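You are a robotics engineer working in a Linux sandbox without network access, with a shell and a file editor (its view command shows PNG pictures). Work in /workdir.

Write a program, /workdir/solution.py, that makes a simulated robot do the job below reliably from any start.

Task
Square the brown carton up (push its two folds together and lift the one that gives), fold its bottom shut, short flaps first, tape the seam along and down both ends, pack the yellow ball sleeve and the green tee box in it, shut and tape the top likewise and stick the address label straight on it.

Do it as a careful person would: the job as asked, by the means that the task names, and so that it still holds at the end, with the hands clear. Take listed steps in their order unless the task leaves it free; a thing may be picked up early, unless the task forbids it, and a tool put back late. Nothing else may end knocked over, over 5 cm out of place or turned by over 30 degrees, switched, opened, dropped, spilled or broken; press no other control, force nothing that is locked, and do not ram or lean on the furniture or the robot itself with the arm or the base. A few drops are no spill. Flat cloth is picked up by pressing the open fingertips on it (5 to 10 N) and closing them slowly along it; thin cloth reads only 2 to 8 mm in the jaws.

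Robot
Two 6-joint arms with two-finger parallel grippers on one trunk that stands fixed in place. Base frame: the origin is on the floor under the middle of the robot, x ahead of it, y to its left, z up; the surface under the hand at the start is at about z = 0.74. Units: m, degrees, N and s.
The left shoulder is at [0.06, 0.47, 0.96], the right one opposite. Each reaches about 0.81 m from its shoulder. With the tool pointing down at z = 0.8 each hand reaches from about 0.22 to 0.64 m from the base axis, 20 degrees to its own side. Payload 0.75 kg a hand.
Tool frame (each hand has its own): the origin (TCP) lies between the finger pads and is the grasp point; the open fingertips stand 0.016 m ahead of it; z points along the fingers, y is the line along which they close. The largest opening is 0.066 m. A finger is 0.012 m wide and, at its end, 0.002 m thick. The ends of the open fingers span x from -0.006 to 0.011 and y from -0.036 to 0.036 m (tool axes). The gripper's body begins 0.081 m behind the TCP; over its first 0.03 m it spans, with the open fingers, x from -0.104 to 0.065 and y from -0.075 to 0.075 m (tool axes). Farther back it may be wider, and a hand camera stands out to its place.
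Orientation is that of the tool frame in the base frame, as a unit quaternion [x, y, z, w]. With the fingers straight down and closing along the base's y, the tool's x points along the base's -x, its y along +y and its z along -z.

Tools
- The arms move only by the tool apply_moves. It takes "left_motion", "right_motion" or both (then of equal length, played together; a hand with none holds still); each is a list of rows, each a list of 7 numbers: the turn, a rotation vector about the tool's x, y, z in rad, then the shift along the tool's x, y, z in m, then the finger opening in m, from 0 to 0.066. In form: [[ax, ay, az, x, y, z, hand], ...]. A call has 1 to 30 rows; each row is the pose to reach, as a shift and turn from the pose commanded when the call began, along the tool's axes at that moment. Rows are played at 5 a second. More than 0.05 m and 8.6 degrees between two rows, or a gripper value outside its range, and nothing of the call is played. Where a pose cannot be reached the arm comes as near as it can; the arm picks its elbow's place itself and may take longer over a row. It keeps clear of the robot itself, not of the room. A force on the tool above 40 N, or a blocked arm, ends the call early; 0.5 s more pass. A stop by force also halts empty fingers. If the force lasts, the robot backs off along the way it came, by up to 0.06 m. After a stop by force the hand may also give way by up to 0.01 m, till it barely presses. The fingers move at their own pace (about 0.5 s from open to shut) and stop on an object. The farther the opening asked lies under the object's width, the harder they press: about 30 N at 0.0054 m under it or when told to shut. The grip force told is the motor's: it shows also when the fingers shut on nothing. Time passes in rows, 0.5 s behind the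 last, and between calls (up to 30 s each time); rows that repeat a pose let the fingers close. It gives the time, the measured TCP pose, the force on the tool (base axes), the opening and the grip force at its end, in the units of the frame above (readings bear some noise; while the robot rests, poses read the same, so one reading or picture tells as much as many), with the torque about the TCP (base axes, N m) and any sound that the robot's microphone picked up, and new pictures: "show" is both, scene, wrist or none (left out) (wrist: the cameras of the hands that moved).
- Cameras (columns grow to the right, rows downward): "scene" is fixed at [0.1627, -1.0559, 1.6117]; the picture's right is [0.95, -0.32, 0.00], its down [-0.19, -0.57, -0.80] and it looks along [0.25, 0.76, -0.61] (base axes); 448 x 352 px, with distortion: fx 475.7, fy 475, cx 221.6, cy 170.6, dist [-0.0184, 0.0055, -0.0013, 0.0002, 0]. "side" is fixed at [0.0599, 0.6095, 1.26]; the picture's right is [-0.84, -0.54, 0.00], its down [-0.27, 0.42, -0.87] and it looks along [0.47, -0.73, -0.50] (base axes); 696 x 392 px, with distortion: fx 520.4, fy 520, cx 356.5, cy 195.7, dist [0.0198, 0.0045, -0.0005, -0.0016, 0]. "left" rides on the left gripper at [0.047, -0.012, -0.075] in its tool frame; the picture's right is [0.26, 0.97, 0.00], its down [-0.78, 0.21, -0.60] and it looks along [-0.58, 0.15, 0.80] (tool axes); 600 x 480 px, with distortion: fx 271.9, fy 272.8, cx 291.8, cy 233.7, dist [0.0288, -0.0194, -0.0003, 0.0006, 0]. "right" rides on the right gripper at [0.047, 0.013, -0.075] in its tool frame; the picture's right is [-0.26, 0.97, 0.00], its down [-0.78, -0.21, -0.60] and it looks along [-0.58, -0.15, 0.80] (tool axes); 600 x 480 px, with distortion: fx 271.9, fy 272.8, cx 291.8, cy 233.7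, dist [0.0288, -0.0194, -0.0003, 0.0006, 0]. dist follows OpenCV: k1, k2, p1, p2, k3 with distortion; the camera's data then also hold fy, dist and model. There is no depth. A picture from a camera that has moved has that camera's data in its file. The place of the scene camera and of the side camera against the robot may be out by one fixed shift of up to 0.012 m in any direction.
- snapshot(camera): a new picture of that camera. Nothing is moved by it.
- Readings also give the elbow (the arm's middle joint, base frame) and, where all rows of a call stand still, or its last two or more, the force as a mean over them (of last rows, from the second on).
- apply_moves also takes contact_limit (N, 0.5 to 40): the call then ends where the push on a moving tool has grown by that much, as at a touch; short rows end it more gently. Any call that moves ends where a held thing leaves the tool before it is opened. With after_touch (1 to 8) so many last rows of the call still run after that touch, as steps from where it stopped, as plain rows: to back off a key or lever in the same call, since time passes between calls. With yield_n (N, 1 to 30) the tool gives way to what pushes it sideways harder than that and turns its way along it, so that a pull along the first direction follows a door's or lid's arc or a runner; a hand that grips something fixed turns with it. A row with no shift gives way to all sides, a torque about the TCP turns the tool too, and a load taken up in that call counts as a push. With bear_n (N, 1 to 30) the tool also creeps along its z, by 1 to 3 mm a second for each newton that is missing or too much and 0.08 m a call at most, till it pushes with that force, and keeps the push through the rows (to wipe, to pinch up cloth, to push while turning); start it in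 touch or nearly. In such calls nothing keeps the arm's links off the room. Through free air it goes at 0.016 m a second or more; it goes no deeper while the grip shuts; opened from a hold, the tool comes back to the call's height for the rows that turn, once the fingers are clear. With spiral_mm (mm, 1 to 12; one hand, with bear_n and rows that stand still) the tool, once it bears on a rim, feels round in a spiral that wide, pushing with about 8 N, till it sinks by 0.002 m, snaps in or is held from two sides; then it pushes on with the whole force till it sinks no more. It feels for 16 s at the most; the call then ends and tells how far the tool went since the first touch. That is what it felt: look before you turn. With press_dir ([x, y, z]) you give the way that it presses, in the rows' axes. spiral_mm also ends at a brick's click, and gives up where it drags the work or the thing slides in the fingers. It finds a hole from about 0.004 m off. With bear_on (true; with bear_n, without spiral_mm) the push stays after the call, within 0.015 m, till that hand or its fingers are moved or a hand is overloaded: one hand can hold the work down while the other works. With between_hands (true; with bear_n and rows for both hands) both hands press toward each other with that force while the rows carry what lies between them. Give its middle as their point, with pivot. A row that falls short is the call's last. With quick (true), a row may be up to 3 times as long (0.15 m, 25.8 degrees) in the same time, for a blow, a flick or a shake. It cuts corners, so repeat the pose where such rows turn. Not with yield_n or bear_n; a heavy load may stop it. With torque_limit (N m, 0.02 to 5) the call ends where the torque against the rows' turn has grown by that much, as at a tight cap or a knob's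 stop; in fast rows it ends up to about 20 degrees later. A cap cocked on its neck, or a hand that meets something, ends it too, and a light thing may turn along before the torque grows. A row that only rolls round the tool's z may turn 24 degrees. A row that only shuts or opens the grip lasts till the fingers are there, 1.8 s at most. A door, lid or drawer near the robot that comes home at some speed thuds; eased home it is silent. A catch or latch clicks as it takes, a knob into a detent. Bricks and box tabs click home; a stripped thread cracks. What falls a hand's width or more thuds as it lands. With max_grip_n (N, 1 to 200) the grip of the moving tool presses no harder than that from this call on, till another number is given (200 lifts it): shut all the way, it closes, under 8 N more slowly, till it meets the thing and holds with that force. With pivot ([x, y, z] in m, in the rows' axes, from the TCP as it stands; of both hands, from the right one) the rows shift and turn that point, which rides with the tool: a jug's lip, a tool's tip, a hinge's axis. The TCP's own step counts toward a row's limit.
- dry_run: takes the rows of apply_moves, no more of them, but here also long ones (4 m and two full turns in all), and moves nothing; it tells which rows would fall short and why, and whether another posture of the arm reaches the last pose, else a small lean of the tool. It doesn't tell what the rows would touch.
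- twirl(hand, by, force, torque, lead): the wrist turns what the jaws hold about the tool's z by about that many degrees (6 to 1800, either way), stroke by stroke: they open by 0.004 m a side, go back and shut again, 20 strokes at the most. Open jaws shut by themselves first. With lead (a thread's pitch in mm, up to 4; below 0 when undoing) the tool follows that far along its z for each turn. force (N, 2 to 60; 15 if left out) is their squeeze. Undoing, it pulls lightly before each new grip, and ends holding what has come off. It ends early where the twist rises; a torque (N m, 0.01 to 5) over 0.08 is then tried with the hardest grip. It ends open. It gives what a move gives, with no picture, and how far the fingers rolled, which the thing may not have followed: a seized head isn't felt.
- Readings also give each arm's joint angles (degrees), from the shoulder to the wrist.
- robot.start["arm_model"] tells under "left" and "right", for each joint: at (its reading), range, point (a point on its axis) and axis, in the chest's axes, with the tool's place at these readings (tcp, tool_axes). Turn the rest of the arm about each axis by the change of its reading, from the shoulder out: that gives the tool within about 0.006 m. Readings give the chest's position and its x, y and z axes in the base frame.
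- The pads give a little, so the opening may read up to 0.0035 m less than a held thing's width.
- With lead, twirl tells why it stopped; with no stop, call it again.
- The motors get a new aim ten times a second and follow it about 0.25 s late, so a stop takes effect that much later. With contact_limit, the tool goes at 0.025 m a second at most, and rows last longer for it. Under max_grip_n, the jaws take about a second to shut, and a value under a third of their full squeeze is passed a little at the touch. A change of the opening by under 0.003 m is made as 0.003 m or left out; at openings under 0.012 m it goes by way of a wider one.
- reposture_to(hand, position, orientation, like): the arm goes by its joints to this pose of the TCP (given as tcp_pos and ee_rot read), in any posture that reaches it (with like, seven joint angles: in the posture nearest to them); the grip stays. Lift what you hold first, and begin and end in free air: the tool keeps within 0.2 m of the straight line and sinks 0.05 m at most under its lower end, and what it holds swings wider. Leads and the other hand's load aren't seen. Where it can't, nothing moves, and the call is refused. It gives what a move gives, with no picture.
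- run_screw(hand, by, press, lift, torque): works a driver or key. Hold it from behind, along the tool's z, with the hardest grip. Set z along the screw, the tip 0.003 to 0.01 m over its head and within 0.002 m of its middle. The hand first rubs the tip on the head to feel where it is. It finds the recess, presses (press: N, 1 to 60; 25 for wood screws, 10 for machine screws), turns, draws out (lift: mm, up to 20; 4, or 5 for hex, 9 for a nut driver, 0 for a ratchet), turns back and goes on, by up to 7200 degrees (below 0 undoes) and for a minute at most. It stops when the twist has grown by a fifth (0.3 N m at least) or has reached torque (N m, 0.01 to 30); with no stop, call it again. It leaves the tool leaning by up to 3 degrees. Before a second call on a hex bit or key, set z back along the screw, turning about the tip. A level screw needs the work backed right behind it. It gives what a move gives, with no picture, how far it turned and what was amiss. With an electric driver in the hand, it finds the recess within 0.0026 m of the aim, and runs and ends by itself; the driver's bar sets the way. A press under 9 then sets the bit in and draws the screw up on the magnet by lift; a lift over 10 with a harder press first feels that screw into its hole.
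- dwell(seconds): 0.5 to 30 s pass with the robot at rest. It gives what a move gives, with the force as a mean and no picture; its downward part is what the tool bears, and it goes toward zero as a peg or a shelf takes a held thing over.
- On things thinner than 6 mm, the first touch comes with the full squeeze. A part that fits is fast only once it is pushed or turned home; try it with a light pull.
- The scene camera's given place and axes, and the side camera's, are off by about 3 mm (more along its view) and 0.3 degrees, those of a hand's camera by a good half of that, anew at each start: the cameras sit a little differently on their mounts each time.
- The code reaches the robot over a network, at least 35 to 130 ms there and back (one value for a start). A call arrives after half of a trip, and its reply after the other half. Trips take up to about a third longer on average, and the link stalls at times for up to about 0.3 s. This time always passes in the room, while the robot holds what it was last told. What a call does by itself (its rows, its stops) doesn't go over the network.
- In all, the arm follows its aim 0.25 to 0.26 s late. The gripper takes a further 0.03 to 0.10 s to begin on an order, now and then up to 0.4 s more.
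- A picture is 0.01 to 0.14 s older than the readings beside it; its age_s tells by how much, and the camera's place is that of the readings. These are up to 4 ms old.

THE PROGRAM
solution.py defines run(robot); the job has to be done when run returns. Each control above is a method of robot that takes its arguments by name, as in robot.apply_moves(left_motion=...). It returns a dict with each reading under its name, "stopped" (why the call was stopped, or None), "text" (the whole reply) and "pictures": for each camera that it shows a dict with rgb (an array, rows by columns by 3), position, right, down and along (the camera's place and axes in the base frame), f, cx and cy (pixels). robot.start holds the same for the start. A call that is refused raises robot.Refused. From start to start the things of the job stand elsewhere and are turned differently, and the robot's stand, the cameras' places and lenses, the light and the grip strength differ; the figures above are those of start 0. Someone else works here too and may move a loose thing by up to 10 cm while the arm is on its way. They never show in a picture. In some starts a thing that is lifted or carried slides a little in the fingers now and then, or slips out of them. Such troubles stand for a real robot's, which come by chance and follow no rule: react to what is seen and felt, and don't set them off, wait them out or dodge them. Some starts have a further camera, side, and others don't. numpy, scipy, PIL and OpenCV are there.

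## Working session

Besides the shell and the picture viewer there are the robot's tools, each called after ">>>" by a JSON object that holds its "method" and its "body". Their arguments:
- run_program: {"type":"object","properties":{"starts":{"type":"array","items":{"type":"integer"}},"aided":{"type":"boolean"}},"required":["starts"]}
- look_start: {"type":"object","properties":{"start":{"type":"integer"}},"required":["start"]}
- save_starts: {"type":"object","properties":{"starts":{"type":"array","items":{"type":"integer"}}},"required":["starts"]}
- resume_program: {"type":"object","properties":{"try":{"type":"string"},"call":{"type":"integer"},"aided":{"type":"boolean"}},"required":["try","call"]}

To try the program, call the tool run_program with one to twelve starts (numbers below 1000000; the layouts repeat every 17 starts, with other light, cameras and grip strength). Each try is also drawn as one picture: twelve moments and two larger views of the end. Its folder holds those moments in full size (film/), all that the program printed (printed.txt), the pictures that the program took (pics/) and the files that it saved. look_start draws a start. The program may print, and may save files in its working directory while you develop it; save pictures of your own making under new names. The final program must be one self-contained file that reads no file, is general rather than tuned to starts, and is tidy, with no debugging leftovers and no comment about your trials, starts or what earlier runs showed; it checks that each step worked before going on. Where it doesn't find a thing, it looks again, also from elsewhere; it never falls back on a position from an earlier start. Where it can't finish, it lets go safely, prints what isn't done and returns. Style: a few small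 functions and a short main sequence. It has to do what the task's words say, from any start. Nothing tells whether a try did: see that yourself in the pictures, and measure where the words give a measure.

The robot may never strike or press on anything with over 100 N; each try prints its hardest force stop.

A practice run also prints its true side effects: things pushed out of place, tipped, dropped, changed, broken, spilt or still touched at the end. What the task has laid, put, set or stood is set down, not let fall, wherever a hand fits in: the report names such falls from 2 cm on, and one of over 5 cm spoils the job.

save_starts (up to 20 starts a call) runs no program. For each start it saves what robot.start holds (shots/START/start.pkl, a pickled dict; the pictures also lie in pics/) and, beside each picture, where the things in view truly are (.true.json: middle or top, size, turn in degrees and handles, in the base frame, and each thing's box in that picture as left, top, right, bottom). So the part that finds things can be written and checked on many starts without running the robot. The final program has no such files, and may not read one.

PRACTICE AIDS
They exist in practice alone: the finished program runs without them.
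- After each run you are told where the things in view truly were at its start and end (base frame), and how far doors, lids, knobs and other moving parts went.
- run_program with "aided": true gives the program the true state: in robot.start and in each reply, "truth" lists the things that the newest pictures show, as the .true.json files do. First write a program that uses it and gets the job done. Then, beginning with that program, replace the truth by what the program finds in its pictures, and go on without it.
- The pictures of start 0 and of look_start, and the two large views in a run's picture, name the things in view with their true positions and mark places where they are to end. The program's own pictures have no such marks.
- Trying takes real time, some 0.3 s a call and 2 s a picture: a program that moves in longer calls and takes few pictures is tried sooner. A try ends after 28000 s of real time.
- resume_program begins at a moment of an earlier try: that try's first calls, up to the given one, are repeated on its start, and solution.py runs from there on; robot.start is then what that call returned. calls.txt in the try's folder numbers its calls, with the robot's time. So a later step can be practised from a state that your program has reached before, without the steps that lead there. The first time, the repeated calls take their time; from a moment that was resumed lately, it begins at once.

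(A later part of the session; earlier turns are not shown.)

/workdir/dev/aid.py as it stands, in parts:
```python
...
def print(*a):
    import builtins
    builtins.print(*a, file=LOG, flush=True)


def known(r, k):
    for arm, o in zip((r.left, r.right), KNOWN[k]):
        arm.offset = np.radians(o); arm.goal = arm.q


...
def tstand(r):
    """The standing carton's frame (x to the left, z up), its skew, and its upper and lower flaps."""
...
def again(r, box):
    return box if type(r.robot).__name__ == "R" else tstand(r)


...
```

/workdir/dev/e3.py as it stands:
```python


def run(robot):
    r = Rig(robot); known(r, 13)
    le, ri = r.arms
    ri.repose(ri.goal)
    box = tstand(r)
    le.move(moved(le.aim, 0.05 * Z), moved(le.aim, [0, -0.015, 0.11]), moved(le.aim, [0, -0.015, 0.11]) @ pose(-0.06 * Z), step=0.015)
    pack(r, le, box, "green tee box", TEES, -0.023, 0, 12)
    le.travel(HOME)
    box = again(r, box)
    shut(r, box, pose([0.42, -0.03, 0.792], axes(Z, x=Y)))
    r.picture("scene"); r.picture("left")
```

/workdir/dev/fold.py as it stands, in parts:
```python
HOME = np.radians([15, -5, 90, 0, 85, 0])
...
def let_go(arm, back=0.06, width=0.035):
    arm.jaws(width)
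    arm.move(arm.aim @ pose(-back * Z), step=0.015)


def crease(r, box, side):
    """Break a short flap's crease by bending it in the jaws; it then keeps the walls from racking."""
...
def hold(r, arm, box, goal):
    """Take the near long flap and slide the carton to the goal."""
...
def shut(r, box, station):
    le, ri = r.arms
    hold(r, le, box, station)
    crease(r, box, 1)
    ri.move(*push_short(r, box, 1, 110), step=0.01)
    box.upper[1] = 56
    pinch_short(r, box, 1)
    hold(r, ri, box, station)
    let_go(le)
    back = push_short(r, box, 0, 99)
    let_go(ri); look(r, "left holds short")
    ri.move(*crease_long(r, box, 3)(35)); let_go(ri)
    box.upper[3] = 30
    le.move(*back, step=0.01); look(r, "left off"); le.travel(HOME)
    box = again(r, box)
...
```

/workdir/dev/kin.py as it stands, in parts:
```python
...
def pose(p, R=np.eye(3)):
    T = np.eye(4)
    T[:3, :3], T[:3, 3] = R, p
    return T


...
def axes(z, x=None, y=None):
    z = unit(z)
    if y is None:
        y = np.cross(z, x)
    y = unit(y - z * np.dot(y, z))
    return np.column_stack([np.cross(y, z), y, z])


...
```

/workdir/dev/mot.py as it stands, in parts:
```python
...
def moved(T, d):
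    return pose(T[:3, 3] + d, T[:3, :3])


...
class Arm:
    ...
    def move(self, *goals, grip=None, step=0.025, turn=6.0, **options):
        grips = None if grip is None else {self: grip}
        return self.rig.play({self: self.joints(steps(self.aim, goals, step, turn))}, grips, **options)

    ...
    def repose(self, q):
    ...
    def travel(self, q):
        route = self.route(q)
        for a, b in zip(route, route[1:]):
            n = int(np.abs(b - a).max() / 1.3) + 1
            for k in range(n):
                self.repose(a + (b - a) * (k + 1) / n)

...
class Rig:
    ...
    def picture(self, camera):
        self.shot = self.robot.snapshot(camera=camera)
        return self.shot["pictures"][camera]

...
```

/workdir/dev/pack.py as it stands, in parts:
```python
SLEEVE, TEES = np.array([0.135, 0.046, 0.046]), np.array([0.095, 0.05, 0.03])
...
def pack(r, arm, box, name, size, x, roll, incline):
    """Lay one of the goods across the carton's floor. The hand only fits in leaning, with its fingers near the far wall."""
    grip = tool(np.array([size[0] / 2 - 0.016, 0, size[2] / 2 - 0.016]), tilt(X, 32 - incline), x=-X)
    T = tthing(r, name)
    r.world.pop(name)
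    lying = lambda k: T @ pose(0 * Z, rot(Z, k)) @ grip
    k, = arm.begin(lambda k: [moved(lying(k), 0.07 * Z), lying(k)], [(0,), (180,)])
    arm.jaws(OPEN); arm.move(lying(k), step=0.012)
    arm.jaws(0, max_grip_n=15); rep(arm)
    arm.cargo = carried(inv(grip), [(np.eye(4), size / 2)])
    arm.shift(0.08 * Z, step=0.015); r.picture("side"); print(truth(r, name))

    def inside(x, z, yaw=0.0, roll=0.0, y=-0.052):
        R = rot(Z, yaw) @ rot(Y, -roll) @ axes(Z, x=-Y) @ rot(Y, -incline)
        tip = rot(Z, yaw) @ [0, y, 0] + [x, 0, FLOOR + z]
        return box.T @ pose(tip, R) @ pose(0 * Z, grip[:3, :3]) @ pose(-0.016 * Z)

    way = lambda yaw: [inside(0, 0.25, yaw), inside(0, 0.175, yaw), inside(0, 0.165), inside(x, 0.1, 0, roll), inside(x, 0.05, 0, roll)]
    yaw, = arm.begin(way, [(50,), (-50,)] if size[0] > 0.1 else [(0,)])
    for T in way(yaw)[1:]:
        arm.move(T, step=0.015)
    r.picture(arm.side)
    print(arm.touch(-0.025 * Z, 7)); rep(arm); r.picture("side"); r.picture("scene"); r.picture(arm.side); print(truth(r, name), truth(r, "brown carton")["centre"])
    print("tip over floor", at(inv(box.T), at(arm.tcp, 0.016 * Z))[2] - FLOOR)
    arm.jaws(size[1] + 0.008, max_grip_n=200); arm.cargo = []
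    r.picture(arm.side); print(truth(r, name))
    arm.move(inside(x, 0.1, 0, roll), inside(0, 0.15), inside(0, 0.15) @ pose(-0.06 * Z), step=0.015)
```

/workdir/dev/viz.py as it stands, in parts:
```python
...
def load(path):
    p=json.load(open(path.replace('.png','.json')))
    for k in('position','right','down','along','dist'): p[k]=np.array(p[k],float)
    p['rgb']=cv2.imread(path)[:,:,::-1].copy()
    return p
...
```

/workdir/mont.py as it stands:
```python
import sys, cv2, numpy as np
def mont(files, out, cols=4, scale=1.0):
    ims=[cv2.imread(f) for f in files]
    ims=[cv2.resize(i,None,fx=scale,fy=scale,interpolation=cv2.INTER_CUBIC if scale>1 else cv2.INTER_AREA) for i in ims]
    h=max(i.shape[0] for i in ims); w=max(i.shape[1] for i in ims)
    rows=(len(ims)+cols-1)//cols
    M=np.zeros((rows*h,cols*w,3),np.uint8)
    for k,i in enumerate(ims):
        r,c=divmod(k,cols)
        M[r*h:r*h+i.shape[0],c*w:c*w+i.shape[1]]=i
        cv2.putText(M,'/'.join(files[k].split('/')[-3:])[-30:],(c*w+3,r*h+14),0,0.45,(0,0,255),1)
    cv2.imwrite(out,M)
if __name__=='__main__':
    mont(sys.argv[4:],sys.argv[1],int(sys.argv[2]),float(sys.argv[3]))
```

```bash
cd /workdir/dev; cat vis.py mock.py build.sh ../last.sh; cat t8.py
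```

```text
class View:
    """A picture with its camera; `pivot` is the point that a hand camera's pose error turns about."""

    def __init__(self, pic, tcp=None, width=OPEN):
        self.rgb = np.asarray(pic["rgb"])
        self.T = pose(pic["position"], axes(pic["along"], x=pic["right"]))
        self.f = np.array([pic["f"], pic.get("fy", pic["f"])])
        self.c = np.array([pic["cx"], pic["cy"]])
        self.dist = np.array(pic.get("dist", np.zeros(5)), float)
        self.tcp = tcp
        self.free = np.ones(self.rgb.shape[:2], np.uint8)
        if tcp is not None:
            for sign in (1, -1):
                uv = self.project(at(tcp, finger_hull(sign, width)))
                cv2.fillConvexPoly(self.free, cv2.convexHull(uv.astype(np.int32)), 0)
            self.free = cv2.erode(self.free, np.ones((13, 13), np.uint8))
        im = cv2.GaussianBlur(self.rgb.astype(np.float32), (0, 0), 0.9) + 6
        self.log = np.log(im)
        self.warm = self.log[..., 0] - self.log[..., 2]
        self.light = np.log(im.mean(-1))

    def camera(self, err=None):
        if err is None:
            return self.T
        p = (self.T if self.tcp is None else self.tcp)[:3, 3]
        R = Rot.from_rotvec(err[:3]).as_matrix()
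        return pose(p - R @ p + err[3:], R) @ self.T

    def project(self, P, T=None):
        d = at(inv(self.T if T is None else T), P)
        z = np.maximum(d[..., 2], 0.004)
        x, y = d[..., 0] / z, d[..., 1] / z
        r2 = np.minimum(x * x + y * y, 2.2)
        k1, k2, p1, p2, _ = self.dist
        g = 1 + k1 * r2 + k2 * r2 * r2
        u, v = x * g + 2 * p1 * x * y + p2 * (r2 + 2 * x * x), y * g + p1 * (r2 + 2 * y * y) + 2 * p2 * x * y
        return np.stack([u, v], -1) * self.f + self.c

    def rays(self, uv, T=None):
        K = np.array([[self.f[0], 0, self.c[0]], [0, self.f[1], self.c[1]], [0, 0, 1]])
        n = cv2.undistortPoints(np.asarray(uv, float).reshape(-1, 1, 2), K, self.dist)[:, 0]
        return np.column_stack([n, np.ones(len(n))]) @ (self.T if T is None else T)[:3, :3].T

    def on_plane(self, uv, z):
        d = self.rays(uv)
        return self.T[:3, 3] + d * ((z - self.T[2, 3]) / np.minimum(d[:, 2], -1e-3))[:, None]


def finger_hull(sign, width):
    section = [(0.016, -0.006, 0.009, 0.003), (-0.05, -0.028, 0.028, 0.026), (-0.07, -0.028, 0.028, 0.026)]
    return np.array([[x, sign * (width / 2 + y), z] for z, x0, x1, t in section for x in (x0, x1) for y in (0, t)])


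def sample(image, uv, border=0):
    uv = np.asarray(uv, np.float32)
    flat = uv.reshape(-1, uv.shape[-2] if uv.ndim > 2 else 1, 2)
    out = cv2.remap(image, flat[..., 0], flat[..., 1], cv2.INTER_LINEAR, borderValue=border)
    return out.reshape(uv.shape[:-1] + image.shape[2:])


def first_hit(boxes, origin, dirs):
    """How far along each ray the nearest of the boxes (pose, half sizes) lies; inf where there is none."""
    best = np.full(len(dirs), np.inf)
    for T, half in boxes:
        o, d = at(inv(T), origin), dirs @ T[:3, :3]
        d = np.where(np.abs(d) < 1e-9, 1e-9, d)
        a, b = (-np.asarray(half) - o) / d, (np.asarray(half) - o) / d
        near, far = np.minimum(a, b).max(1), np.maximum(a, b).min(1)
        best = np.where((near < far) & (near > 0), np.minimum(best, near), best)
    return best


def edge_points(boxes, spacing):
    owner, local, along = [], [], []
    for i, (_, half) in enumerate(boxes):
        for k in range(3):
            n = int(2 * half[k] / spacing)
            for a, b in ((1, 1), (1, -1), (-1, 1), (-1, -1)) if n > 1 else ():
                p = np.zeros((n, 3))
                p[:, k], p[:, (k + 1) % 3], p[:, (k + 2) % 3] = (2 * np.arange(n) + 1) / n - 1, a, b
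                local.append(p)
                along.append(np.tile(np.eye(3)[k], (n, 1)))
                owner += [i] * n
    return np.array(owner), np.vstack(local), np.vstack(along)


def place(boxes, owner, local):
    Ts, halves = np.array([b[0] for b in boxes])[owner], np.array([b[1] for b in boxes])[owner]
    return np.einsum("nij,nj->ni", Ts[:, :3, :3], local * halves) + Ts[:, :3, 3]


def outline(view, cam, boxes, spacing, hide=()):
    """Sample points on the outline of the boxes in a picture, with their outward normals."""
    owner, local, along = edge_points(boxes, spacing)
    P = place(boxes, owner, local)
    uv = view.project(P, cam)
    t = view.project(place(boxes, owner, local + 0.01 * along), cam) - uv
    n = np.column_stack([t[:, 1], -t[:, 0]]) / (np.linalg.norm(t, axis=1)[:, None] + 1e-9)
    ok = (sample(view.free, uv) > 0) & (at(inv(cam), P)[:, 2] > 0.02)
    if not ok.any():
        return owner[ok], local[ok], uv[ok], n[ok]
    owner, local, uv, n, P = owner[ok], local[ok], uv[ok], n[ok], P[ok]
    plus, minus = (np.isfinite(first_hit(boxes, cam[:3, 3], view.rays(uv + k * n, cam))) for k in (0.4, -0.4))
    n = np.where(plus[:, None], -n, n)
    ok = (plus != minus) & ~np.isfinite(first_hit(boxes, cam[:3, 3], view.rays(uv + 4 * n, cam)))
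    ok &= first_hit(hide, cam[:3, 3], P - cam[:3, 3]) > 1
    return owner[ok], local[ok], uv[ok], n[ok]


def seek_edges(view, image, uv, n, reach, least):
    """Along each normal, where the image falls most clearly; gives the offsets and which of them count."""
    steps = np.arange(-reach - 2, reach + 2.1)
    line = uv[:, None] + steps[None, :, None] * n[:, None]
    side = np.column_stack([n[:, 1], -n[:, 0]])[:, None]
    v = sum(sample(image, line + k * side) for k in (-1.5, 0, 1.5)) / 3
    seen = sample(view.free, line) > 0
    g = (v[:, :-2] - v[:, 2:]) * (seen[:, :-2] & seen[:, 2:])
    k = 1 + np.argmax((np.minimum(g, 3 * least) + 0.3 * g)[:, 1:-1] * np.exp(-0.5 * (steps[2:-2] / reach) ** 2), 1)
    rows = np.arange(len(k))
    for _ in range(2):
        k = np.clip(k + (g[rows, k + 1] > g[rows, k]) - (g[rows, k - 1] > g[rows, k]) * 1, 1, g.shape[1] - 2)
    a, b, c = g[rows, k - 1], g[rows, k], g[rows, k + 1]
    return steps[k + 1] + np.clip(0.5 * (c - a) / np.maximum(2 * b - a - c, 1e-6), -0.5, 0.5), b > least


def fit(model, x0, spread, views, feature, errs=None, reaches=(24, 16, 10, 6, 4, 3, 3), spacing=0.006, least=0.04, hide=()):
    """Fit model(x), a list of boxes, to its outline in the views; each view's own pose error is fitted along."""
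    m = len(x0)
    errs = errs or [np.r_[[0.05] * 3, [0.004] * 3] if v.tcp is not None else np.r_[[0.004] * 3, [0.006] * 3] for v in views]
    start, spread = np.r_[x0, np.zeros(6 * len(views))], np.r_[spread, np.concatenate(errs)]
    x = start.copy()
    for reach in reaches:
        found, total = [], 0
        for i, v in enumerate(views):
            owner, local, uv, n = outline(v, v.camera(x[m + 6 * i:m + 6 * i + 6]), model(x[:m]), spacing, hide)
            total += len(uv)
            if len(uv):
                d, ok = seek_edges(v, feature(v), uv, n, reach, least)
                found.append((i, owner[ok], local[ok], (uv + d[:, None] * n)[ok], n[ok]))

        def misses(x):
            boxes = model(x[:m])
            return np.concatenate([np.zeros(0)] + [
                ((views[i].project(place(boxes, o, l), views[i].camera(x[m + 6 * i:m + 6 * i + 6])) - uv) * n).sum(1)
                for i, o, l, uv, n in found if len(o)])

        for _ in range(3):
            e = misses(x)
            J = np.column_stack([(misses(x + 1e-2 * spread * u) - e) / 1e-2 for u in np.eye(len(x))])
            w = 0.25 / (1 + (e / max(0.8, reach / 4)) ** 2) ** 2
            H = J.T @ (w[:, None] * J) + np.eye(len(x))
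            x = x - spread * np.linalg.solve(H, J.T @ (w * e) + (x - start) / spread)
    good = int((np.abs(misses(x)) < 1.5).sum())
    return x[:m], x[m:].reshape(-1, 6), good, total
"""Kinematics-only stand-in: python3 mock.py <start.pkl>; runs ../solution.py to catch errors."""
import sys, pickle, copy, os, numpy as np
from scipy.spatial.transform import Rotation as Rot
src = open('/workdir/solution.py').read()
st = eval(open(sys.argv[1] + '/begin.txt').read()); st['pictures'] = pickle.load(open('/workdir/shots/13/start.pkl', 'rb'))['pictures']
os.makedirs('/tmp/mock', exist_ok=True); os.chdir('/tmp/mock')
G = {}; exec(compile(src, 'solution.py', 'exec'), G)
class R:
    mock = True
    class Refused(Exception): pass
    def __init__(s): s.start = st; s.s = dict(st); s.s['stopped'] = None; s.s['text'] = ''; s.n = 0
    def T(s, h): return G['pose'](s.s[h + '_tcp_pos'], Rot.from_quat(s.s[h + '_ee_rot']).as_matrix())
    def put(s, h, T, near):
        q = G['ik'](h, T, np.radians(np.delete(near, 2)))
        if q is None: print('MOCK: unreachable', h, T[:3, 3]); return
        s.s[h + '_tcp_pos'] = T[:3, 3].tolist(); s.s[h + '_ee_rot'] = Rot.from_matrix(T[:3, :3]).as_quat().tolist(); s.s[h + '_joint angles'] = np.insert(np.degrees(q), 2, 0).tolist()
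    def out(s, dt): s.s['time'] += dt; s.n += 1; return dict(s.s)
    def apply_moves(s, **k):
        for h in ('left', 'right'):
            if h + '_motion' in k:
                T0 = s.T(h); n = len(k[h + '_motion'])
                for w in k[h + '_motion']:
                    s.put(h, T0 @ G['pose'](w[3:6], Rot.from_rotvec(w[:3]).as_matrix()), s.s[h + '_joint angles']); s.s[h + '_width'] = max(w[6], 0.003)
        return s.out(0.5 + n / 5)
    def reposture_to(s, hand, position, orientation, like): s.put(hand, G['pose'](position, Rot.from_quat(orientation).as_matrix()), like); return s.out(2)
    def snapshot(s, camera): return dict(pictures={camera: st['pictures'].get(camera) or next(iter(st['pictures'].values()), None)}, truth=st.get('truth'))
    def dwell(s, seconds): return s.out(seconds)
r = R()
try: G['run'](r); print('MOCK ok', r.n, 'calls', round(r.s['time'] - st['time']), 's')
except Exception:
    import traceback; print(''.join(traceback.format_exc().splitlines(True)[-9:])); print(''.join(open('log.txt').readlines()[-4:]))
#!/bin/bash
cd /workdir/dev; cat kin.py vis.py mot.py box.py aid.py "$@" > ../solution.py; python3 -m py_compile ../solution.py
#!/bin/bash
# usage: last.sh [pattern] [cols] [scale]  -> prints log of the newest run, montage of pics in v/a.png
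cd /workdir; d=$(ls -d runs/* | sort | tail -1); echo $d
grep -v "^travel" $d/log.txt 2>/dev/null | cut -c1-220 | tail -${N:-70}; tail -8 $d/printed.txt | cut -c1-200
f=$(ls $d/pics/*.png | grep -v /000_ | grep -E "${1:-.}"); [ -n "$f" ] && python3 mont.py v/a.png ${2:-3} ${3:-0.8} $f
exec(open('kin.py').read()+open('vis.py').read())
import pickle, json, glob
ims=[]
for s in range(17):
    st=pickle.load(open(f'../shots/{s}/start.pkl','rb'))
    tr={}
    for f in glob.glob(f'../shots/{s}/pics/*.true.json'):
        d=json.load(open(f)); d=d if isinstance(d,list) else d.get('things', d)
        for t in d: tr[t['name']]=t
    g=lambda n:(("%4d %4d %4d"%(tr[n]['centre'][0]*1000,tr[n]['centre'][1]*1000,tr[n]['yaw'])) if n in tr else "   -    -    -")
    print("%2d"%s,'side' if 'side' in st['pictures'] else '    ','| box',g('brown carton'),'| slv',g('yellow ball sleeve'),'| tee',g('green tee box'),'| fdr',g('label feeder'),'| lbl',g('address label'),'| gun',g('red tape gun'))
    v=View(st['pictures']['scene'])
    xs=np.arange(1.0,0.1,-0.005); ys=np.arange(0.75,-0.85,-0.005)
    P=np.stack(np.broadcast_arrays(xs[:,None],ys[None,:],0.74),-1)
    im=sample(v.rgb,v.project(P)).copy()
    for y in np.arange(-0.6,0.7,0.2): cv2.line(im,(int((0.75-y)/0.005),0),(int((0.75-y)/0.005),180),(0,0,255) if abs(y)>.01 else (255,0,0),1)
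    for x in (0.2,0.4,0.6,0.8): cv2.line(im,(0,int((1-x)/0.005)),(320,int((1-x)/0.005)),(0,0,255),1)
    cv2.putText(im,str(s),(2,14),0,0.5,(255,255,0),1); ims.append(im)
ims+= [ims[0]*0]*3
cv2.imwrite('../v/a.png',np.vstack([np.hstack(ims[i:i+4]) for i in range(0,20,4)])[...,::-1])
print([k for k in tr if 'carton' not in k], tr['address label'], tr.get('label feeder'))
```

View /workdir/v/a.png

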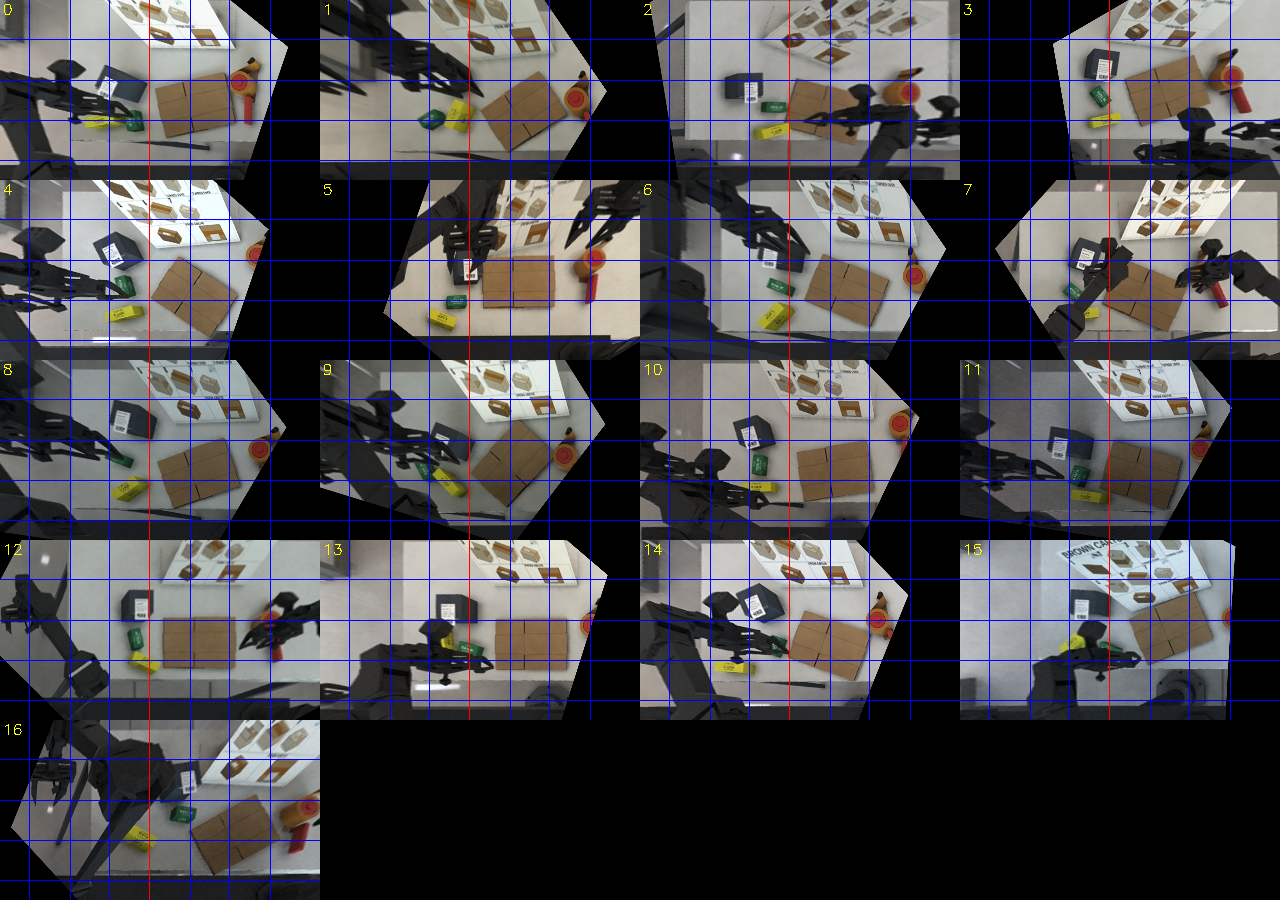

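```bash
cd /workdir/dev; cp ../v/a.png ../v/layouts.png; python3 t8.py | cut -c1-900; python3 -c "
import json,glob
for f in glob.glob('../shots/13/pics/*scene*.true.json'):
    d=json.load(open(f)); d=d if isinstance(d,list) else d.get('things',d)
    for t in d:
        if 'flap' not in t['name']: print(t)
"
```

```text
 0 side | box  458 -162  -77 | slv  391  181  102 | tee  393   55    9 | fdr    -    -    - | lbl  525   99 -116 | gun    -    -    -
 1 side | box  398 -217  -58 | slv  407    9  156 | tee  398  155  121 | fdr  590   33  -75 | lbl  556   24  -75 | gun  435 -581   14
 2 side | box  462 -100 -105 | slv  345  113  105 | tee  462   95   88 | fdr  558  265  -89 | lbl  522  264  -89 | gun    -    -    -
 3 side | box  513 -203  -71 | slv  392   49  103 | tee  508   63   39 | fdr    -    -    - | lbl  613   77  -98 | gun    -    -    -
 4 side | box  461 -156 -123 | slv  330  104  106 | tee  466  112   16 | fdr    -    -    - | lbl  589   95  -63 | gun    -    -    -
 5 side | box  482 -173  -90 | slv  285  143 -111 | tee  378   68   93 | fdr  524   19  -87 | lbl  489   18  -87 | gun    -    -    -
 6 side | box  478 -213 -112 | slv  314   39  -45 | tee  459   28   68 | fdr    -    -    - | lbl  562   -1  -99 | gun    -    -    -
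 7 side | box  456 -105 -114 | slv  322  142   96 | tee  432  183   52 | fdr    -    -    - | lbl  567  150 -108 | gun    -    -    -
 8 side | box  400 -174  -71 | slv  339   72  125 | tee  491  137 -112 | fdr  659   38 -103 | lbl  624   46 -103 | gun    -    -    -
 9 side | box  431 -163  -44 | slv  385   72   43 | tee  450  198 -152 | fdr  568   51 -113 | lbl  536   65 -113 | gun    -    -    -
10 side | box  440 -148  -81 | slv  368  134   90 | tee  479  145  175 | fdr  620  148  -73 | lbl  586  138  -73 | gun    -    -    -
11 side | box  453  -85 -107 | slv  318   71   82 | tee  419  137  -20 | fdr  564  146 -100 | lbl  529  152 -100 | gun    -    -    -
12 side | box    -    -    - | slv  369   38 -115 | tee  491   74 -166 | fdr    -    -    - | lbl  601   80  -90 | gun    -    -    -
13 side | box  480 -225  -90 | slv  494  112 -171 | tee  455   -9   73 | fdr    -    -    - | lbl  601   30  -90 | gun    -    -    -
14 side | box  502 -132 -110 | slv  363  241   85 | tee  470   51  -20 | fdr    -    -    - | lbl  628   82  -66 | gun    -    -    -
15 side | box  524 -236  -68 | slv  484  138  -47 | tee  446  -11   65 | fdr    -    -    - | lbl  628   60  -93 | gun  562 -633    0
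16 side | box  383 -335  -61 | slv  389   79 -120 | tee  513 -139   81 | fdr    -    -    - | lbl  604  -99  -81 | gun    -    -    -
['yellow ball sleeve', 'green tee box', 'address label'] {'name': 'address label', 'centre': [0.604, -0.099, 0.815], 'size': [0.06, 0.095, 0.0], 'yaw': -81.0, 'tilt': 0, 'foot_top_z': [0.814, 0.816]} None
{'name': 'brown carton', 'centre': [0.48, -0.225, 0.742], 'size': [0.21, 0.101, 0.004], 'yaw': -90.0, 'tilt': 0, 'foot_top_z': [0.74, 0.743]}
{'name': 'yellow ball sleeve', 'centre': [0.494, 0.112, 0.763], 'size': [0.135, 0.046, 0.046], 'yaw': -171.0, 'tilt': 0, 'foot_top_z': [0.74, 0.786], 'box': [174, 129, 204, 146]}
{'name': 'brown carton inside', 'top': [0.435, -0.225, 0.818], 'size': [0.198, 0.138], 'yaw': -90.0}
{'name': 'green tee box', 'centre': [0.455, -0.009, 0.755], 'size': [0.095, 0.05, 0.03], 'yaw': 73.0, 'tilt': 0, 'foot_top_z': [0.74, 0.77], 'box': [171, 147, 191, 177]}
{'name': 'address label', 'centre': [0.601, 0.03, 0.815], 'size': [0.06, 0.095, 0.0], 'yaw': -90.0, 'tilt': 0, 'foot_top_z': [0.814, 0.816], 'box': [211, 118, 243, 137]}
{'name': 'brown carton back wall', 'centre': [0.48, -0.375, 0.751], 'moves': 'turns', 'axis': [-1.0, 0.0, 0.0], 'pivot': [0.48, -0.48, 0.749], 'now': 178.0, 'shut_open': [90.0, 0.0], 'box': [196, 225, 269, 316]}
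{'name': 'brown carton left wall', 'centre': [0.48, -0.195, 0.748], 'moves': 'turns', 'axis': [-1.0, 0.0, 0.0], 'pivot': [0.48, -0.27, 0.749], 'now': 2.0, 'shut_open': [90.0, 0.0], 'box': [183, 185, 234, 234]}
{'name': 'brown carton right wall', 'centre': [0.48, -0.405, 0.744], 'moves': 'turns', 'axis': [-1.0, 0.0, 0.0], 'pivot': [0.48, -0.33, 0.743], 'now': 2.0, 'shut_open': [90.0, 0.0], 'box': [223, 303, 267, 317]}
```

```bash
cd /workdir/dev; python3 - <<'E'
s=open('pack.py').read()
s=s.replace("[(50,), (-50,)] if size[0] > 0.1 else [(0,)]","[(50,), (-50,)]")
open('pack.py','w').write(s)
open('e3.py','w').write('''

def run(robot):
    r = Rig(robot); known(r, 13)
    le, ri = r.arms
    le.grip = 0.054
    ri.repose(ri.goal)
    box = tstand(r)
    le.move(moved(le.aim, 0.05 * Z), moved(le.aim, [0, -0.015, 0.11]), moved(le.aim, [0, -0.015, 0.11]) @ pose(-0.06 * Z), step=0.015)
    hold(r, le, box, pose([0.41, 0.03, 0.792], axes(Z, x=Y))); let_go(le)
    box = again(r, box)
    pack(r, le, box, "green tee box", TEES, -0.023, 0, 12)
    le.travel(HOME)
    box = again(r, box)
    shut(r, box, pose([0.42, -0.03, 0.792], axes(Z, x=Y)))
    r.picture("scene"); r.picture("left")
''')
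E
./build.sh hack.py fold.py gun.py pack.py e3.py; python3 mock.py ../runs/061_start13; grep -v travel /tmp/mock/log.txt | grep choose; python3 -c "
import json,glob
for s in range(17):
  for f in glob.glob(f'../shots/{s}/pics/*scene*.true.json'):
    d=json.load(open(f)); d=d if isinstance(d,list) else d.get('things',d)
    print(s,[(t['name'][:5],t['foot_top_z'][0],t['size']) for t in d if 'foot_top_z' in t][:3])
"
```

```text
MOCK ok 112 calls 195 s
choose left [-30.   1.] cost 0.06 room 46 [ 48.  11. 101.  27.  48. -55.]
choose left [180] cost 0.08 room 44 [  24.   12.  123.   28.   46. -103.]
choose left [-50] cost 0.66 room 5 [52. 30. 63. -1. 56.  2.]
choose left [-30.   1.] cost 0.06 room 17 [ 40.   5. 109.  31.  50. -67.]
choose right [ -0.035 -30.      1.     48.   ] cost 13.90 room -18 [ 61.  10. 103. -32.  57.  77.]
choose right [15 15  1] cost 0.09 room 12 [  34.   22.   89.   22.   74. -155.]
choose right [ 0.05 20.   -1.  ] cost 0.14 room 16 [ 46.  29.  76. -16.  61.  53.]
choose right [30. -1.] cost 0.06 room 41 [ 39.   7. 107.  31.  51. -67.]
choose left [-15  30  -1] cost 0.09 room 15 [  33.   23.   95. -142.  -63.   11.]
choose right [90  1] cost 0.07 room 39 [ 11.  44.  96. -82. -83.  40.]
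choose right [90 -1] cost 0.09 room 39 [ 16.  31. 132. -75. -85.  18.]
choose left [45 -1] cost 0.63 room 15 [ 36.  29.  81.  47.  51. -78.]
0 [('brown', 0.74, [0.21, 0.101, 0.004]), ('yello', 0.74, [0.135, 0.046, 0.046]), ('green', 0.74, [0.095, 0.05, 0.03])]
1 [('brown', 0.74, [0.21, 0.101, 0.004]), ('yello', 0.74, [0.135, 0.046, 0.046]), ('green', 0.74, [0.095, 0.05, 0.03])]
2 [('brown', 0.74, [0.21, 0.101, 0.004]), ('yello', 0.74, [0.135, 0.046, 0.046]), ('green', 0.74, [0.095, 0.05, 0.03])]
3 [('brown', 0.74, [0.21, 0.101, 0.004]), ('yello', 0.74, [0.135, 0.046, 0.046]), ('green', 0.74, [0.095, 0.05, 0.03])]
4 [('brown', 0.74, [0.21, 0.101, 0.004]), ('yello', 0.74, [0.135, 0.046, 0.046]), ('green', 0.74, [0.095, 0.05, 0.03])]
5 [('brown', 0.74, [0.21, 0.101, 0.004]), ('yello', 0.74, [0.135, 0.046, 0.046]), ('green', 0.74, [0.095, 0.05, 0.03])]
6 [('brown', 0.74, [0.21, 0.101, 0.004]), ('yello', 0.74, [0.135, 0.046, 0.046]), ('green', 0.74, [0.095, 0.05, 0.03])]
7 [('brown', 0.74, [0.21, 0.101, 0.004]), ('yello', 0.74, [0.135, 0.046, 0.046]), ('green', 0.74, [0.095, 0.05, 0.03])]
8 [('brown', 0.74, [0.21, 0.101, 0.004]), ('yello', 0.74, [0.135, 0.046, 0.046]), ('green', 0.74, [0.095, 0.05, 0.03])]
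9 [('brown', 0.74, [0.21, 0.101, 0.004]), ('yello', 0.74, [0.135, 0.046, 0.046]), ('green', 0.74, [0.095, 0.05, 0.03])]
10 [('brown', 0.74, [0.21, 0.101, 0.004]), ('yello', 0.74, [0.135, 0.046, 0.046]), ('green', 0.74, [0.095, 0.05, 0.03])]
11 [('brown', 0.74, [0.21, 0.101, 0.004]), ('yello', 0.74, [0.135, 0.046, 0.046]), ('green', 0.74, [0.095, 0.05, 0.03])]
12 [('yello', 0.74, [0.135, 0.046, 0.046]), ('green', 0.74, [0.095, 0.05, 0.03]), ('addre', 0.814, [0.06, 0.095, 0.0])]
13 [('brown', 0.74, [0.21, 0.101, 0.004]), ('yello', 0.74, [0.135, 0.046, 0.046]), ('green', 0.74, [0.095, 0.05, 0.03])]
14 [('brown', 0.74, [0.21, 0.101, 0.004]), ('yello', 0.74, [0.135, 0.046, 0.046]), ('green', 0.74, [0.095, 0.05, 0.03])]
15 [('brown', 0.74, [0.21, 0.101, 0.004]), ('yello', 0.74, [0.135, 0.046, 0.046]), ('green', 0.74, [0.095, 0.05, 0.03])]
16 [('brown', 0.74, [0.21, 0.101, 0.004]), ('yello', 0.74, [0.135, 0.046, 0.046]), ('green', 0.74, [0.095, 0.05, 0.03])]
```

```bash
cd /workdir/dev; cat dbg.py; grep -n "choose right" ../runs/03[7-9]*/log.txt ../runs/040*/log.txt | head; head -3 /tmp/mock/log.txt
```

```text
def draw(view, cam, boxes, col=(0, 0, 255), im=None):
    im = view.rgb[:, :, ::-1].copy() if im is None else im
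    o, l, uv, n = outline(view, cam, boxes, 0.004)
    for p in uv:
        cv2.circle(im, (int(round(p[0])), int(round(p[1]))), 1, col, -1)
    return im


def grid(ims, cols, path, scale=1.0):
    h, w = max(i.shape[0] for i in ims), max(i.shape[1] for i in ims)
    M = np.zeros(((len(ims) + cols - 1) // cols * h, cols * w, 3), np.uint8)
    for k, i in enumerate(ims):
        M[k // cols * h:k // cols * h + i.shape[0], k % cols * w:k % cols * w + i.shape[1]] = i
    cv2.imwrite(path, cv2.resize(M, None, fx=scale, fy=scale, interpolation=cv2.INTER_AREA))
../runs/037_start13/log.txt:2:choose right [  0.035 -30.      1.     48.   ] cost 1.31 room 10 [ 45.   7.  93. -27.  64.  63.]
../runs/037_start13/log.txt:10:choose right [15 15  1] cost 0.08 room 14 [  36.   18.   80.   21.   81. -137.]
../runs/037_start13/log.txt:21:choose right [ 0.05 20.   -1.  ] cost 0.12 room 16 [ 48.  35.  52. -15.  80.  51.]
../runs/037_start13/log.txt:30:choose right [30. -1.] cost 0.05 room 47 [ 42.   8.  91.  25.  63. -57.]
../runs/037_start13/log.txt:53:choose right [90  1] cost 0.07 room 58 [ 13.  38.  92. -81. -80.  51.]
../runs/038_start13/log.txt:12:choose right [ 0.05 20.   -1.  ] cost 0.13 room 16 [ 47.  34.  55. -16.  79.  52.]
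../runs/038_start13/log.txt:22:choose right [90  1] cost 0.07 room 58 [ 13.  36.  95. -80. -79.  50.]
../runs/040_start13/log.txt:11:choose right [ 0.05 20.   -1.  ] cost 0.13 room 16 [ 47.  34.  54. -15.  79.  51.]
../runs/040_start13/log.txt:20:choose right [90  1] cost 0.07 room 63 [ 12.  36.  93. -82. -80.  51.]
../runs/040_start13/log.txt:26:choose right [90 -1] cost 0.10 room 57 [ 20.  17. 130. -72. -79.  32.]
 t=712 walls 90.2 90.2 | bot LRFB    -    -   90    - | top    1   -1    1    0 [0.329, -0.029, 0.792] 92.0 90
choose left [-30.   1.] cost 0.06 room 46 [ 48.  11. 101.  27.  48. -55.]
travel left 1 3 [0.045 0.021]
```

```bash
cd /workdir/dev; python3 - <<'E'
s=open('fold.py').read()
s=s.replace("""    hold(r, le, box, station)
    crease(r, box, 1)
""","""    crease(r, box, 1)
    box = again(r, box)
    hold(r, le, box, station)
""")
open('fold.py','w').write(s)
E
./build.sh hack.py fold.py gun.py pack.py e3.py; python3 mock.py ../runs/061_start13; grep -v travel /tmp/mock/log.txt | grep choose
```

```text
MOCK ok 113 calls 196 s
choose left [-30.   1.] cost 0.06 room 46 [ 48.  11. 101.  27.  48. -55.]
choose left [180] cost 0.08 room 44 [  24.   12.  123.   28.   46. -103.]
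choose left [-50] cost 0.66 room 5 [52. 30. 63. -1. 56.  2.]
choose right [ -0.035 -30.      1.     42.   ] cost 14.72 room -18 [ 66.  19.  90. -32.  63.  79.]
choose left [-45.  -1.] cost 2.64 room -1 [ 32.   4. 121.  58.  45.  83.]
choose right [15 15  1] cost 0.09 room 12 [  34.   22.   89.   22.   74. -155.]
choose right [ 0.05 20.   -1.  ] cost 0.14 room 16 [ 46.  29.  76. -16.  61.  53.]
choose right [30. -1.] cost 0.06 room 46 [ 39.   7. 107.  31.  51. -67.]
choose left [-15  30  -1] cost 0.09 room 15 [  33.   23.   95. -142.  -63.   11.]
choose right [90  1] cost 0.07 room 39 [ 11.  44.  96. -82. -83.  40.]
choose right [90 -1] cost 0.09 room 39 [ 16.  31. 132. -75. -85.  18.]
choose left [45 -1] cost 0.63 room 15 [ 36.  29.  81.  47.  51. -78.]
```

>>> {"method": "resume_program", "body": {"try": "runs/060_start13", "call": 519, "aided": true}}

```text
start 13: the program ran to its end; ended at 903 s after 140 calls; force stops 1, the hardest at 40 N; side effects: mail carton back top is still touched; mail carton front top is still touched; picture: runs/062_start13/film.png
truly, at the start (base frame, m): brown carton middle [0.48, -0.225, 0.742], turned -90.0 degrees; yellow ball sleeve middle [0.494, 0.112, 0.763], turned -171.0 degrees; brown carton inside top [0.435, -0.225, 0.818], turned -90.0 degrees; green tee box middle [0.455, -0.009, 0.755], turned 73.0 degrees; address label middle [0.601, 0.03, 0.815], turned -90.0 degrees; brown carton back bottom flap middle [0.391, -0.375, 0.751], turned to 0.0 degrees (shut 90.0, open 0.0); brown carton front bottom flap middle [0.391, -0.225, 0.742], turned to 0.0 degrees (shut 90.0, open 0.0); brown carton left bottom flap middle [0.395, -0.195, 0.748], turned to 0.0 degrees (shut 90.0, open 0.0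); brown carton right bottom flap middle [0.395, -0.405, 0.744], turned to -0.0 degrees (shut 90.0, open 0.0); brown carton back wall middle [0.48, -0.375, 0.751], turned to 178.0 degrees (shut 90.0, open 0.0); brown carton left wall middle [0.48, -0.195, 0.748], turned to 2.0 degrees (shut 90.0, open 0.0); brown carton right wall middle [0.48, -0.405, 0.744], turned to 2.0 degrees (shut 90.0, open 0.0); brown carton back top flap middle [0.569, -0.375, 0.751], turned to 0.0 degrees (shut 90.0, open 0.0); brown carton left top flap middle [0.565, -0.195, 0.748], turned to 0.0 degrees (shut 90.0, open 0.0); brown carton front top flap middle [0.569, -0.225, 0.742], turned to 0.0 degrees (shut 90.0, open 0.0); brown carton right top flap middle [0.565, -0.405, 0.744], turned to -0.0 degrees (shut 90.0, open 0.0)
truly, at the end (base frame, m): brown carton middle [0.342, -0.029, 0.792], turned 91.0 degrees; address label middle [0.601, 0.03, 0.815], turned -90.0 degrees; brown carton right top flap middle [0.418, 0.04, 0.839], turned to 89.9 degrees (shut 90.0, open 0.0); brown carton right wall middle [0.418, 0.078, 0.792], turned to 90.1 degrees (shut 90.0, open 0.0); brown carton front top flap middle [0.381, -0.029, 0.843], turned to 90.2 degrees (shut 90.0, open 0.0); brown carton back top flap middle [0.458, -0.028, 0.843], turned to 90.2 degrees (shut 90.0, open 0.0); brown carton left wall middle [0.421, -0.135, 0.792], turned to 90.1 degrees (shut 90.0, open 0.0); brown carton left top flap middle [0.42, -0.097, 0.839], turned to 89.9 degrees (shut 90.0, open 0.0); brown carton back wall middle [0.496, -0.028, 0.792], turned to 89.9 degrees (shut 90.0, open 0.0); brown carton front bottom flap middle [0.381, -0.029, 0.742], turned to 90.0 degrees (shut 90.0, open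 0.0); brown carton left bottom flap middle [0.42, -0.097, 0.745], turned to 89.7 degrees (shut 90.0, open 0.0); label feeder middle [0.636, 0.03, 0.777], turned -90.0 degrees
truly, parts that move: brown carton back bottom flap turns from 90 (shut) to 0 (open) degrees: 0 at the start, 0 to 90.2 on the way, 90 at the end; brown carton front bottom flap turns from 90 (shut) to 0 (open) degrees: 0 at the start, 0 to 90.2 on the way, 90 at the end; brown carton left bottom flap turns from 90 (shut) to 0 (open) degrees: 0 at the start, 0 to 89.9 on the way, 89.7 at the end; brown carton right bottom flap turns from 90 (shut) to 0 (open) degrees: -0 at the start, -0 to 89.9 on the way, 89.9 at the end; brown carton back wall turns from 90 (shut) to 0 (open) degrees: 178 at the start, 89.8 to 178 on the way, 89.9 at the end; brown carton left wall turns from 90 (shut) to 0 (open) degrees: 2 at the start, 2 to 90.2 on the way, 90.1 at the end; brown carton right wall turns from 90 (shut) to 0 (open) degrees: 2 at the start, 2 to 90.2 on the way, 90.1 at the end; brown carton back top flap turns from 90 (shut) to 0 (open) degrees: 0 at the start, -0.4 to 90.2 on the way, 90.2 at the end
```

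```bash
cd /workdir; ./last.sh "side|left" 4 0.5; grep -n "STOP" runs/062_start13/log.txt
```

```text
runs/062_start13
 t=711 walls 90.2 90.2 | bot LRFB   90   90   90   90 | top    1   -1    1    0 [0.329, -0.029, 0.792] 92.0 90
choose left [-30.   1.] cost 0.06 room 46 [ 48.  11. 101.  27.  48. -55.]
 t=727 walls 90.2 90.2 | bot LRFB   90   90   90   90 | top    1   -1    0    0 [0.324, 0.03, 0.792] 89.0 90
choose left [180] cost 0.08 room 44 [  24.   12.  123.   28.   46. -103.]
 l pos [0.344 0.268 0.769] err [ 2.  1. -0.] [ 0. -0.  0.] F [ 3. -0.  4.] w 0.0538 q [  24.   24.  125.   36.   34. -113.]
{'name': 'green tee box', 'centre': [0.343, 0.297, 0.847], 'size': [0.095, 0.05, 0.03], 'yaw': 69.0, 'tilt': 46, 'foot_top_z': [0.818, 0.876]}
choose left [-50] cost 0.65 room 5 [53. 28. 65. -1. 55.  2.]
refused [  24.   11.  123.   28.   47. -102.] [  11.  -16.  111.   29.  -17. -108.]
None
 l pos [0.445 0.005 0.788] err [ 1. -0.  2.] [ 0. -0.  0.] F [-0.  0.  2.] w 0.0536 q [ 59.  53.  65. -36.  50.  79.]
{'name': 'green tee box', 'centre': [0.412, 0.01, 0.782], 'size': [0.095, 0.05, 0.03], 'yaw': 175.0, 'tilt': 47, 'foot_top_z': [0.744, 0.82]} [0.324, 0.03, 0.792]
tip over floor 0.027266642987810633
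{'name': 'green tee box', 'centre': [0.416, 0.008, 0.771], 'size': [0.095, 0.05, 0.03], 'yaw': -180.0, 'tilt': 40, 'foot_top_z': [0.744, 0.799]}
 t=759 walls 90.2 90.2 | bot LRFB   90   90   90   90 | top    1   -1   -2    0 [0.324, 0.03, 0.792] 89.0 90
choose right [ -0.035 -30.      1.     42.   ] cost 16.72 room -20 [ 67.  18.  91. -32.  63.  81.]
STOP stopped in row 12 (right hand): the force on the tool passed its limit at 40 N (the readings are fro
creased t=771 walls 90.2 90.2 | bot LRFB   90    -   90   90 | top    1    0   -1    0 [0.318, 0.059, 0.793] 84.0 90
 t=771 walls 90.2 90.2 | bot LRFB   90   90   90   90 | top    1    0   -1    0 [0.318, 0.059, 0.793] 84.0 90
choose left [-45.  -1.] cost 2.85 room -2 [ 28.   2. 123.  57.  51.  75.]
choose right [15 15  1] cost 0.15 room 13 [  32.   21.   93.   22.   72. -158.]
pushed t=797 walls 90.1 90.1 | bot LRFB   90   90   90   90 | top  106    4    0    0 [0.344, -0.023, 0.792] 91.0 90
choose right [ 0.05 20.   -1.  ] cost 0.14 room 15 [ 46.  29.  76. -16.  61.  53.]
down t=812 walls 90.1 90.1 | bot LRFB   90    -   90   90 | top  121    4    0    0 [0.344, -0.023, 0.792] 91.0 90
 r pos [ 0.467 -0.116  0.833] err [3. 1. 5.] [ 0. -1. -0.] F [0. 0. 6.] w 0.0661 q [ 46.  36.  83. -20.  48.  59.]
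pinch t=814 walls 90.1 90.1 | bot LRFB   90    -   90   90 | top  165    4   -2    0 [0.343, -0.025, 0.792] 90.0 90
0.0095
short done t=817 walls 90.1 90.1 | bot LRFB   90   90   90   90 | top   86    4   -2    0 [0.343, -0.026, 0.792] 90.0 90
choose right [30. -1.] cost 0.06 room 46 [ 40.   6. 109.  30.  49. -67.]
choose left [-15  30  -1] cost 0.09 room 16 [  33.   23.   95. -142.  -63.   11.]
pushed t=847 walls 90.1 90.1 | bot LRFB   90   90   90   90 | top   86   90   -1    0 [0.343, -0.025, 0.792] 90.0 90
left holds short t=850 walls 90.1 90.1 | bot LRFB   90   90   90   90 | top   86   91   -1    0 [0.343, -0.025, 0.792] 90.0 90
choose right [90  1] cost 0.07 room 39 [ 11.  44.  96. -82. -83.  40.]
gripped t=861 walls 90.1 90.1 | bot LRFB   90    -   90   90 | top   86   93   -1    0 [0.343, -0.025, 0.792] 90.0 90
bent t=865 walls 90.1 90.1 | bot LRFB   90   90   90   90 | top   89   96   -1   74 [0.347, -0.023, 0.792] 87.0 90
 r pos [ 0.439 -0.13   0.86 ] err [ 2. -2.  3.] [ 1.  1. -0.] F [-0. -3.  2.] w 0.0031 q [ 20.  47. 105. -71. -81. -50.]
left off t=873 walls 90.1 90.1 | bot LRFB   90   90   90   90 | top   86   85   -1   35 [0.348, -0.023, 0.792] 88.0 90
 t=878 walls 90.1 90.1 | bot LRFB   90   90   90   90 | top   86   85   -1   35 [0.348, -0.023, 0.792] 88.0 90
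choose right [90 -1] cost 0.09 room 39 [ 18.  30. 133. -71. -84.  15.]
gripped t=884 walls 90.1 90.1 | bot LRFB   90    -   90   90 | top   86   85   -1   34 [0.348, -0.023, 0.792] 88.0 90
bent t=888 walls 90.1 90.1 | bot LRFB   90   90   90   90 | top   89   89   73   34 [0.343, -0.029, 0.792] 91.0 90
 r pos [ 0.403 -0.127  0.86 ] err [-1.  1.  4.] [ 0. -2.  0.] F [-3. -1.  4.] w 0.0029 q [ 23.  44. 112. -69. -82.  98.]
 t=890 walls 90.1 90.1 | bot LRFB   90   90   90   90 | top   88   88   60   34 [0.343, -0.029, 0.792] 91.0 90
choose left [45 -1] cost 0.63 room 17 [ 36.  28.  82.  47.  50. -78.]
over t=896 walls 90.1 90.1 | bot LRFB   90    -   90   90 | top   88   88   60   44 [0.343, -0.029, 0.792] 91.0 90
half t=898 walls 90.1 90.1 | bot LRFB   90   90   90   90 | top   88   88   59   63 [0.343, -0.029, 0.792] 91.0 90
 l pos [0.421 0.05  0.884] err [5. 2. 2.] [-0. -0.  1.] F [ 2. -1.  8.] w 0.0661 q [ 38.  30.  93.  58.  40. -92.]
right off t=900 walls 90.1 90.1 | bot LRFB   90    -   90   90 | top   88   88   59   64 [0.342, -0.029, 0.792] 91.0 90
pressed t=902 walls 90.1 90.1 | bot LRFB   90   90   90   90 | top   90   90   90   90 [0.342, -0.029, 0.792] 91.0 90
 l pos [0.418 0.046 0.86 ] err [-0. -2.  3.] [-0.  0.  1.] F [ 0. -2. 17.] w 0.0655 q [ 38.  33.  94.  62.  39. -96.]
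21:STOP stopped in row 12 (right hand): the force on the tool passed its limit at 40 N (the readings are fro
```

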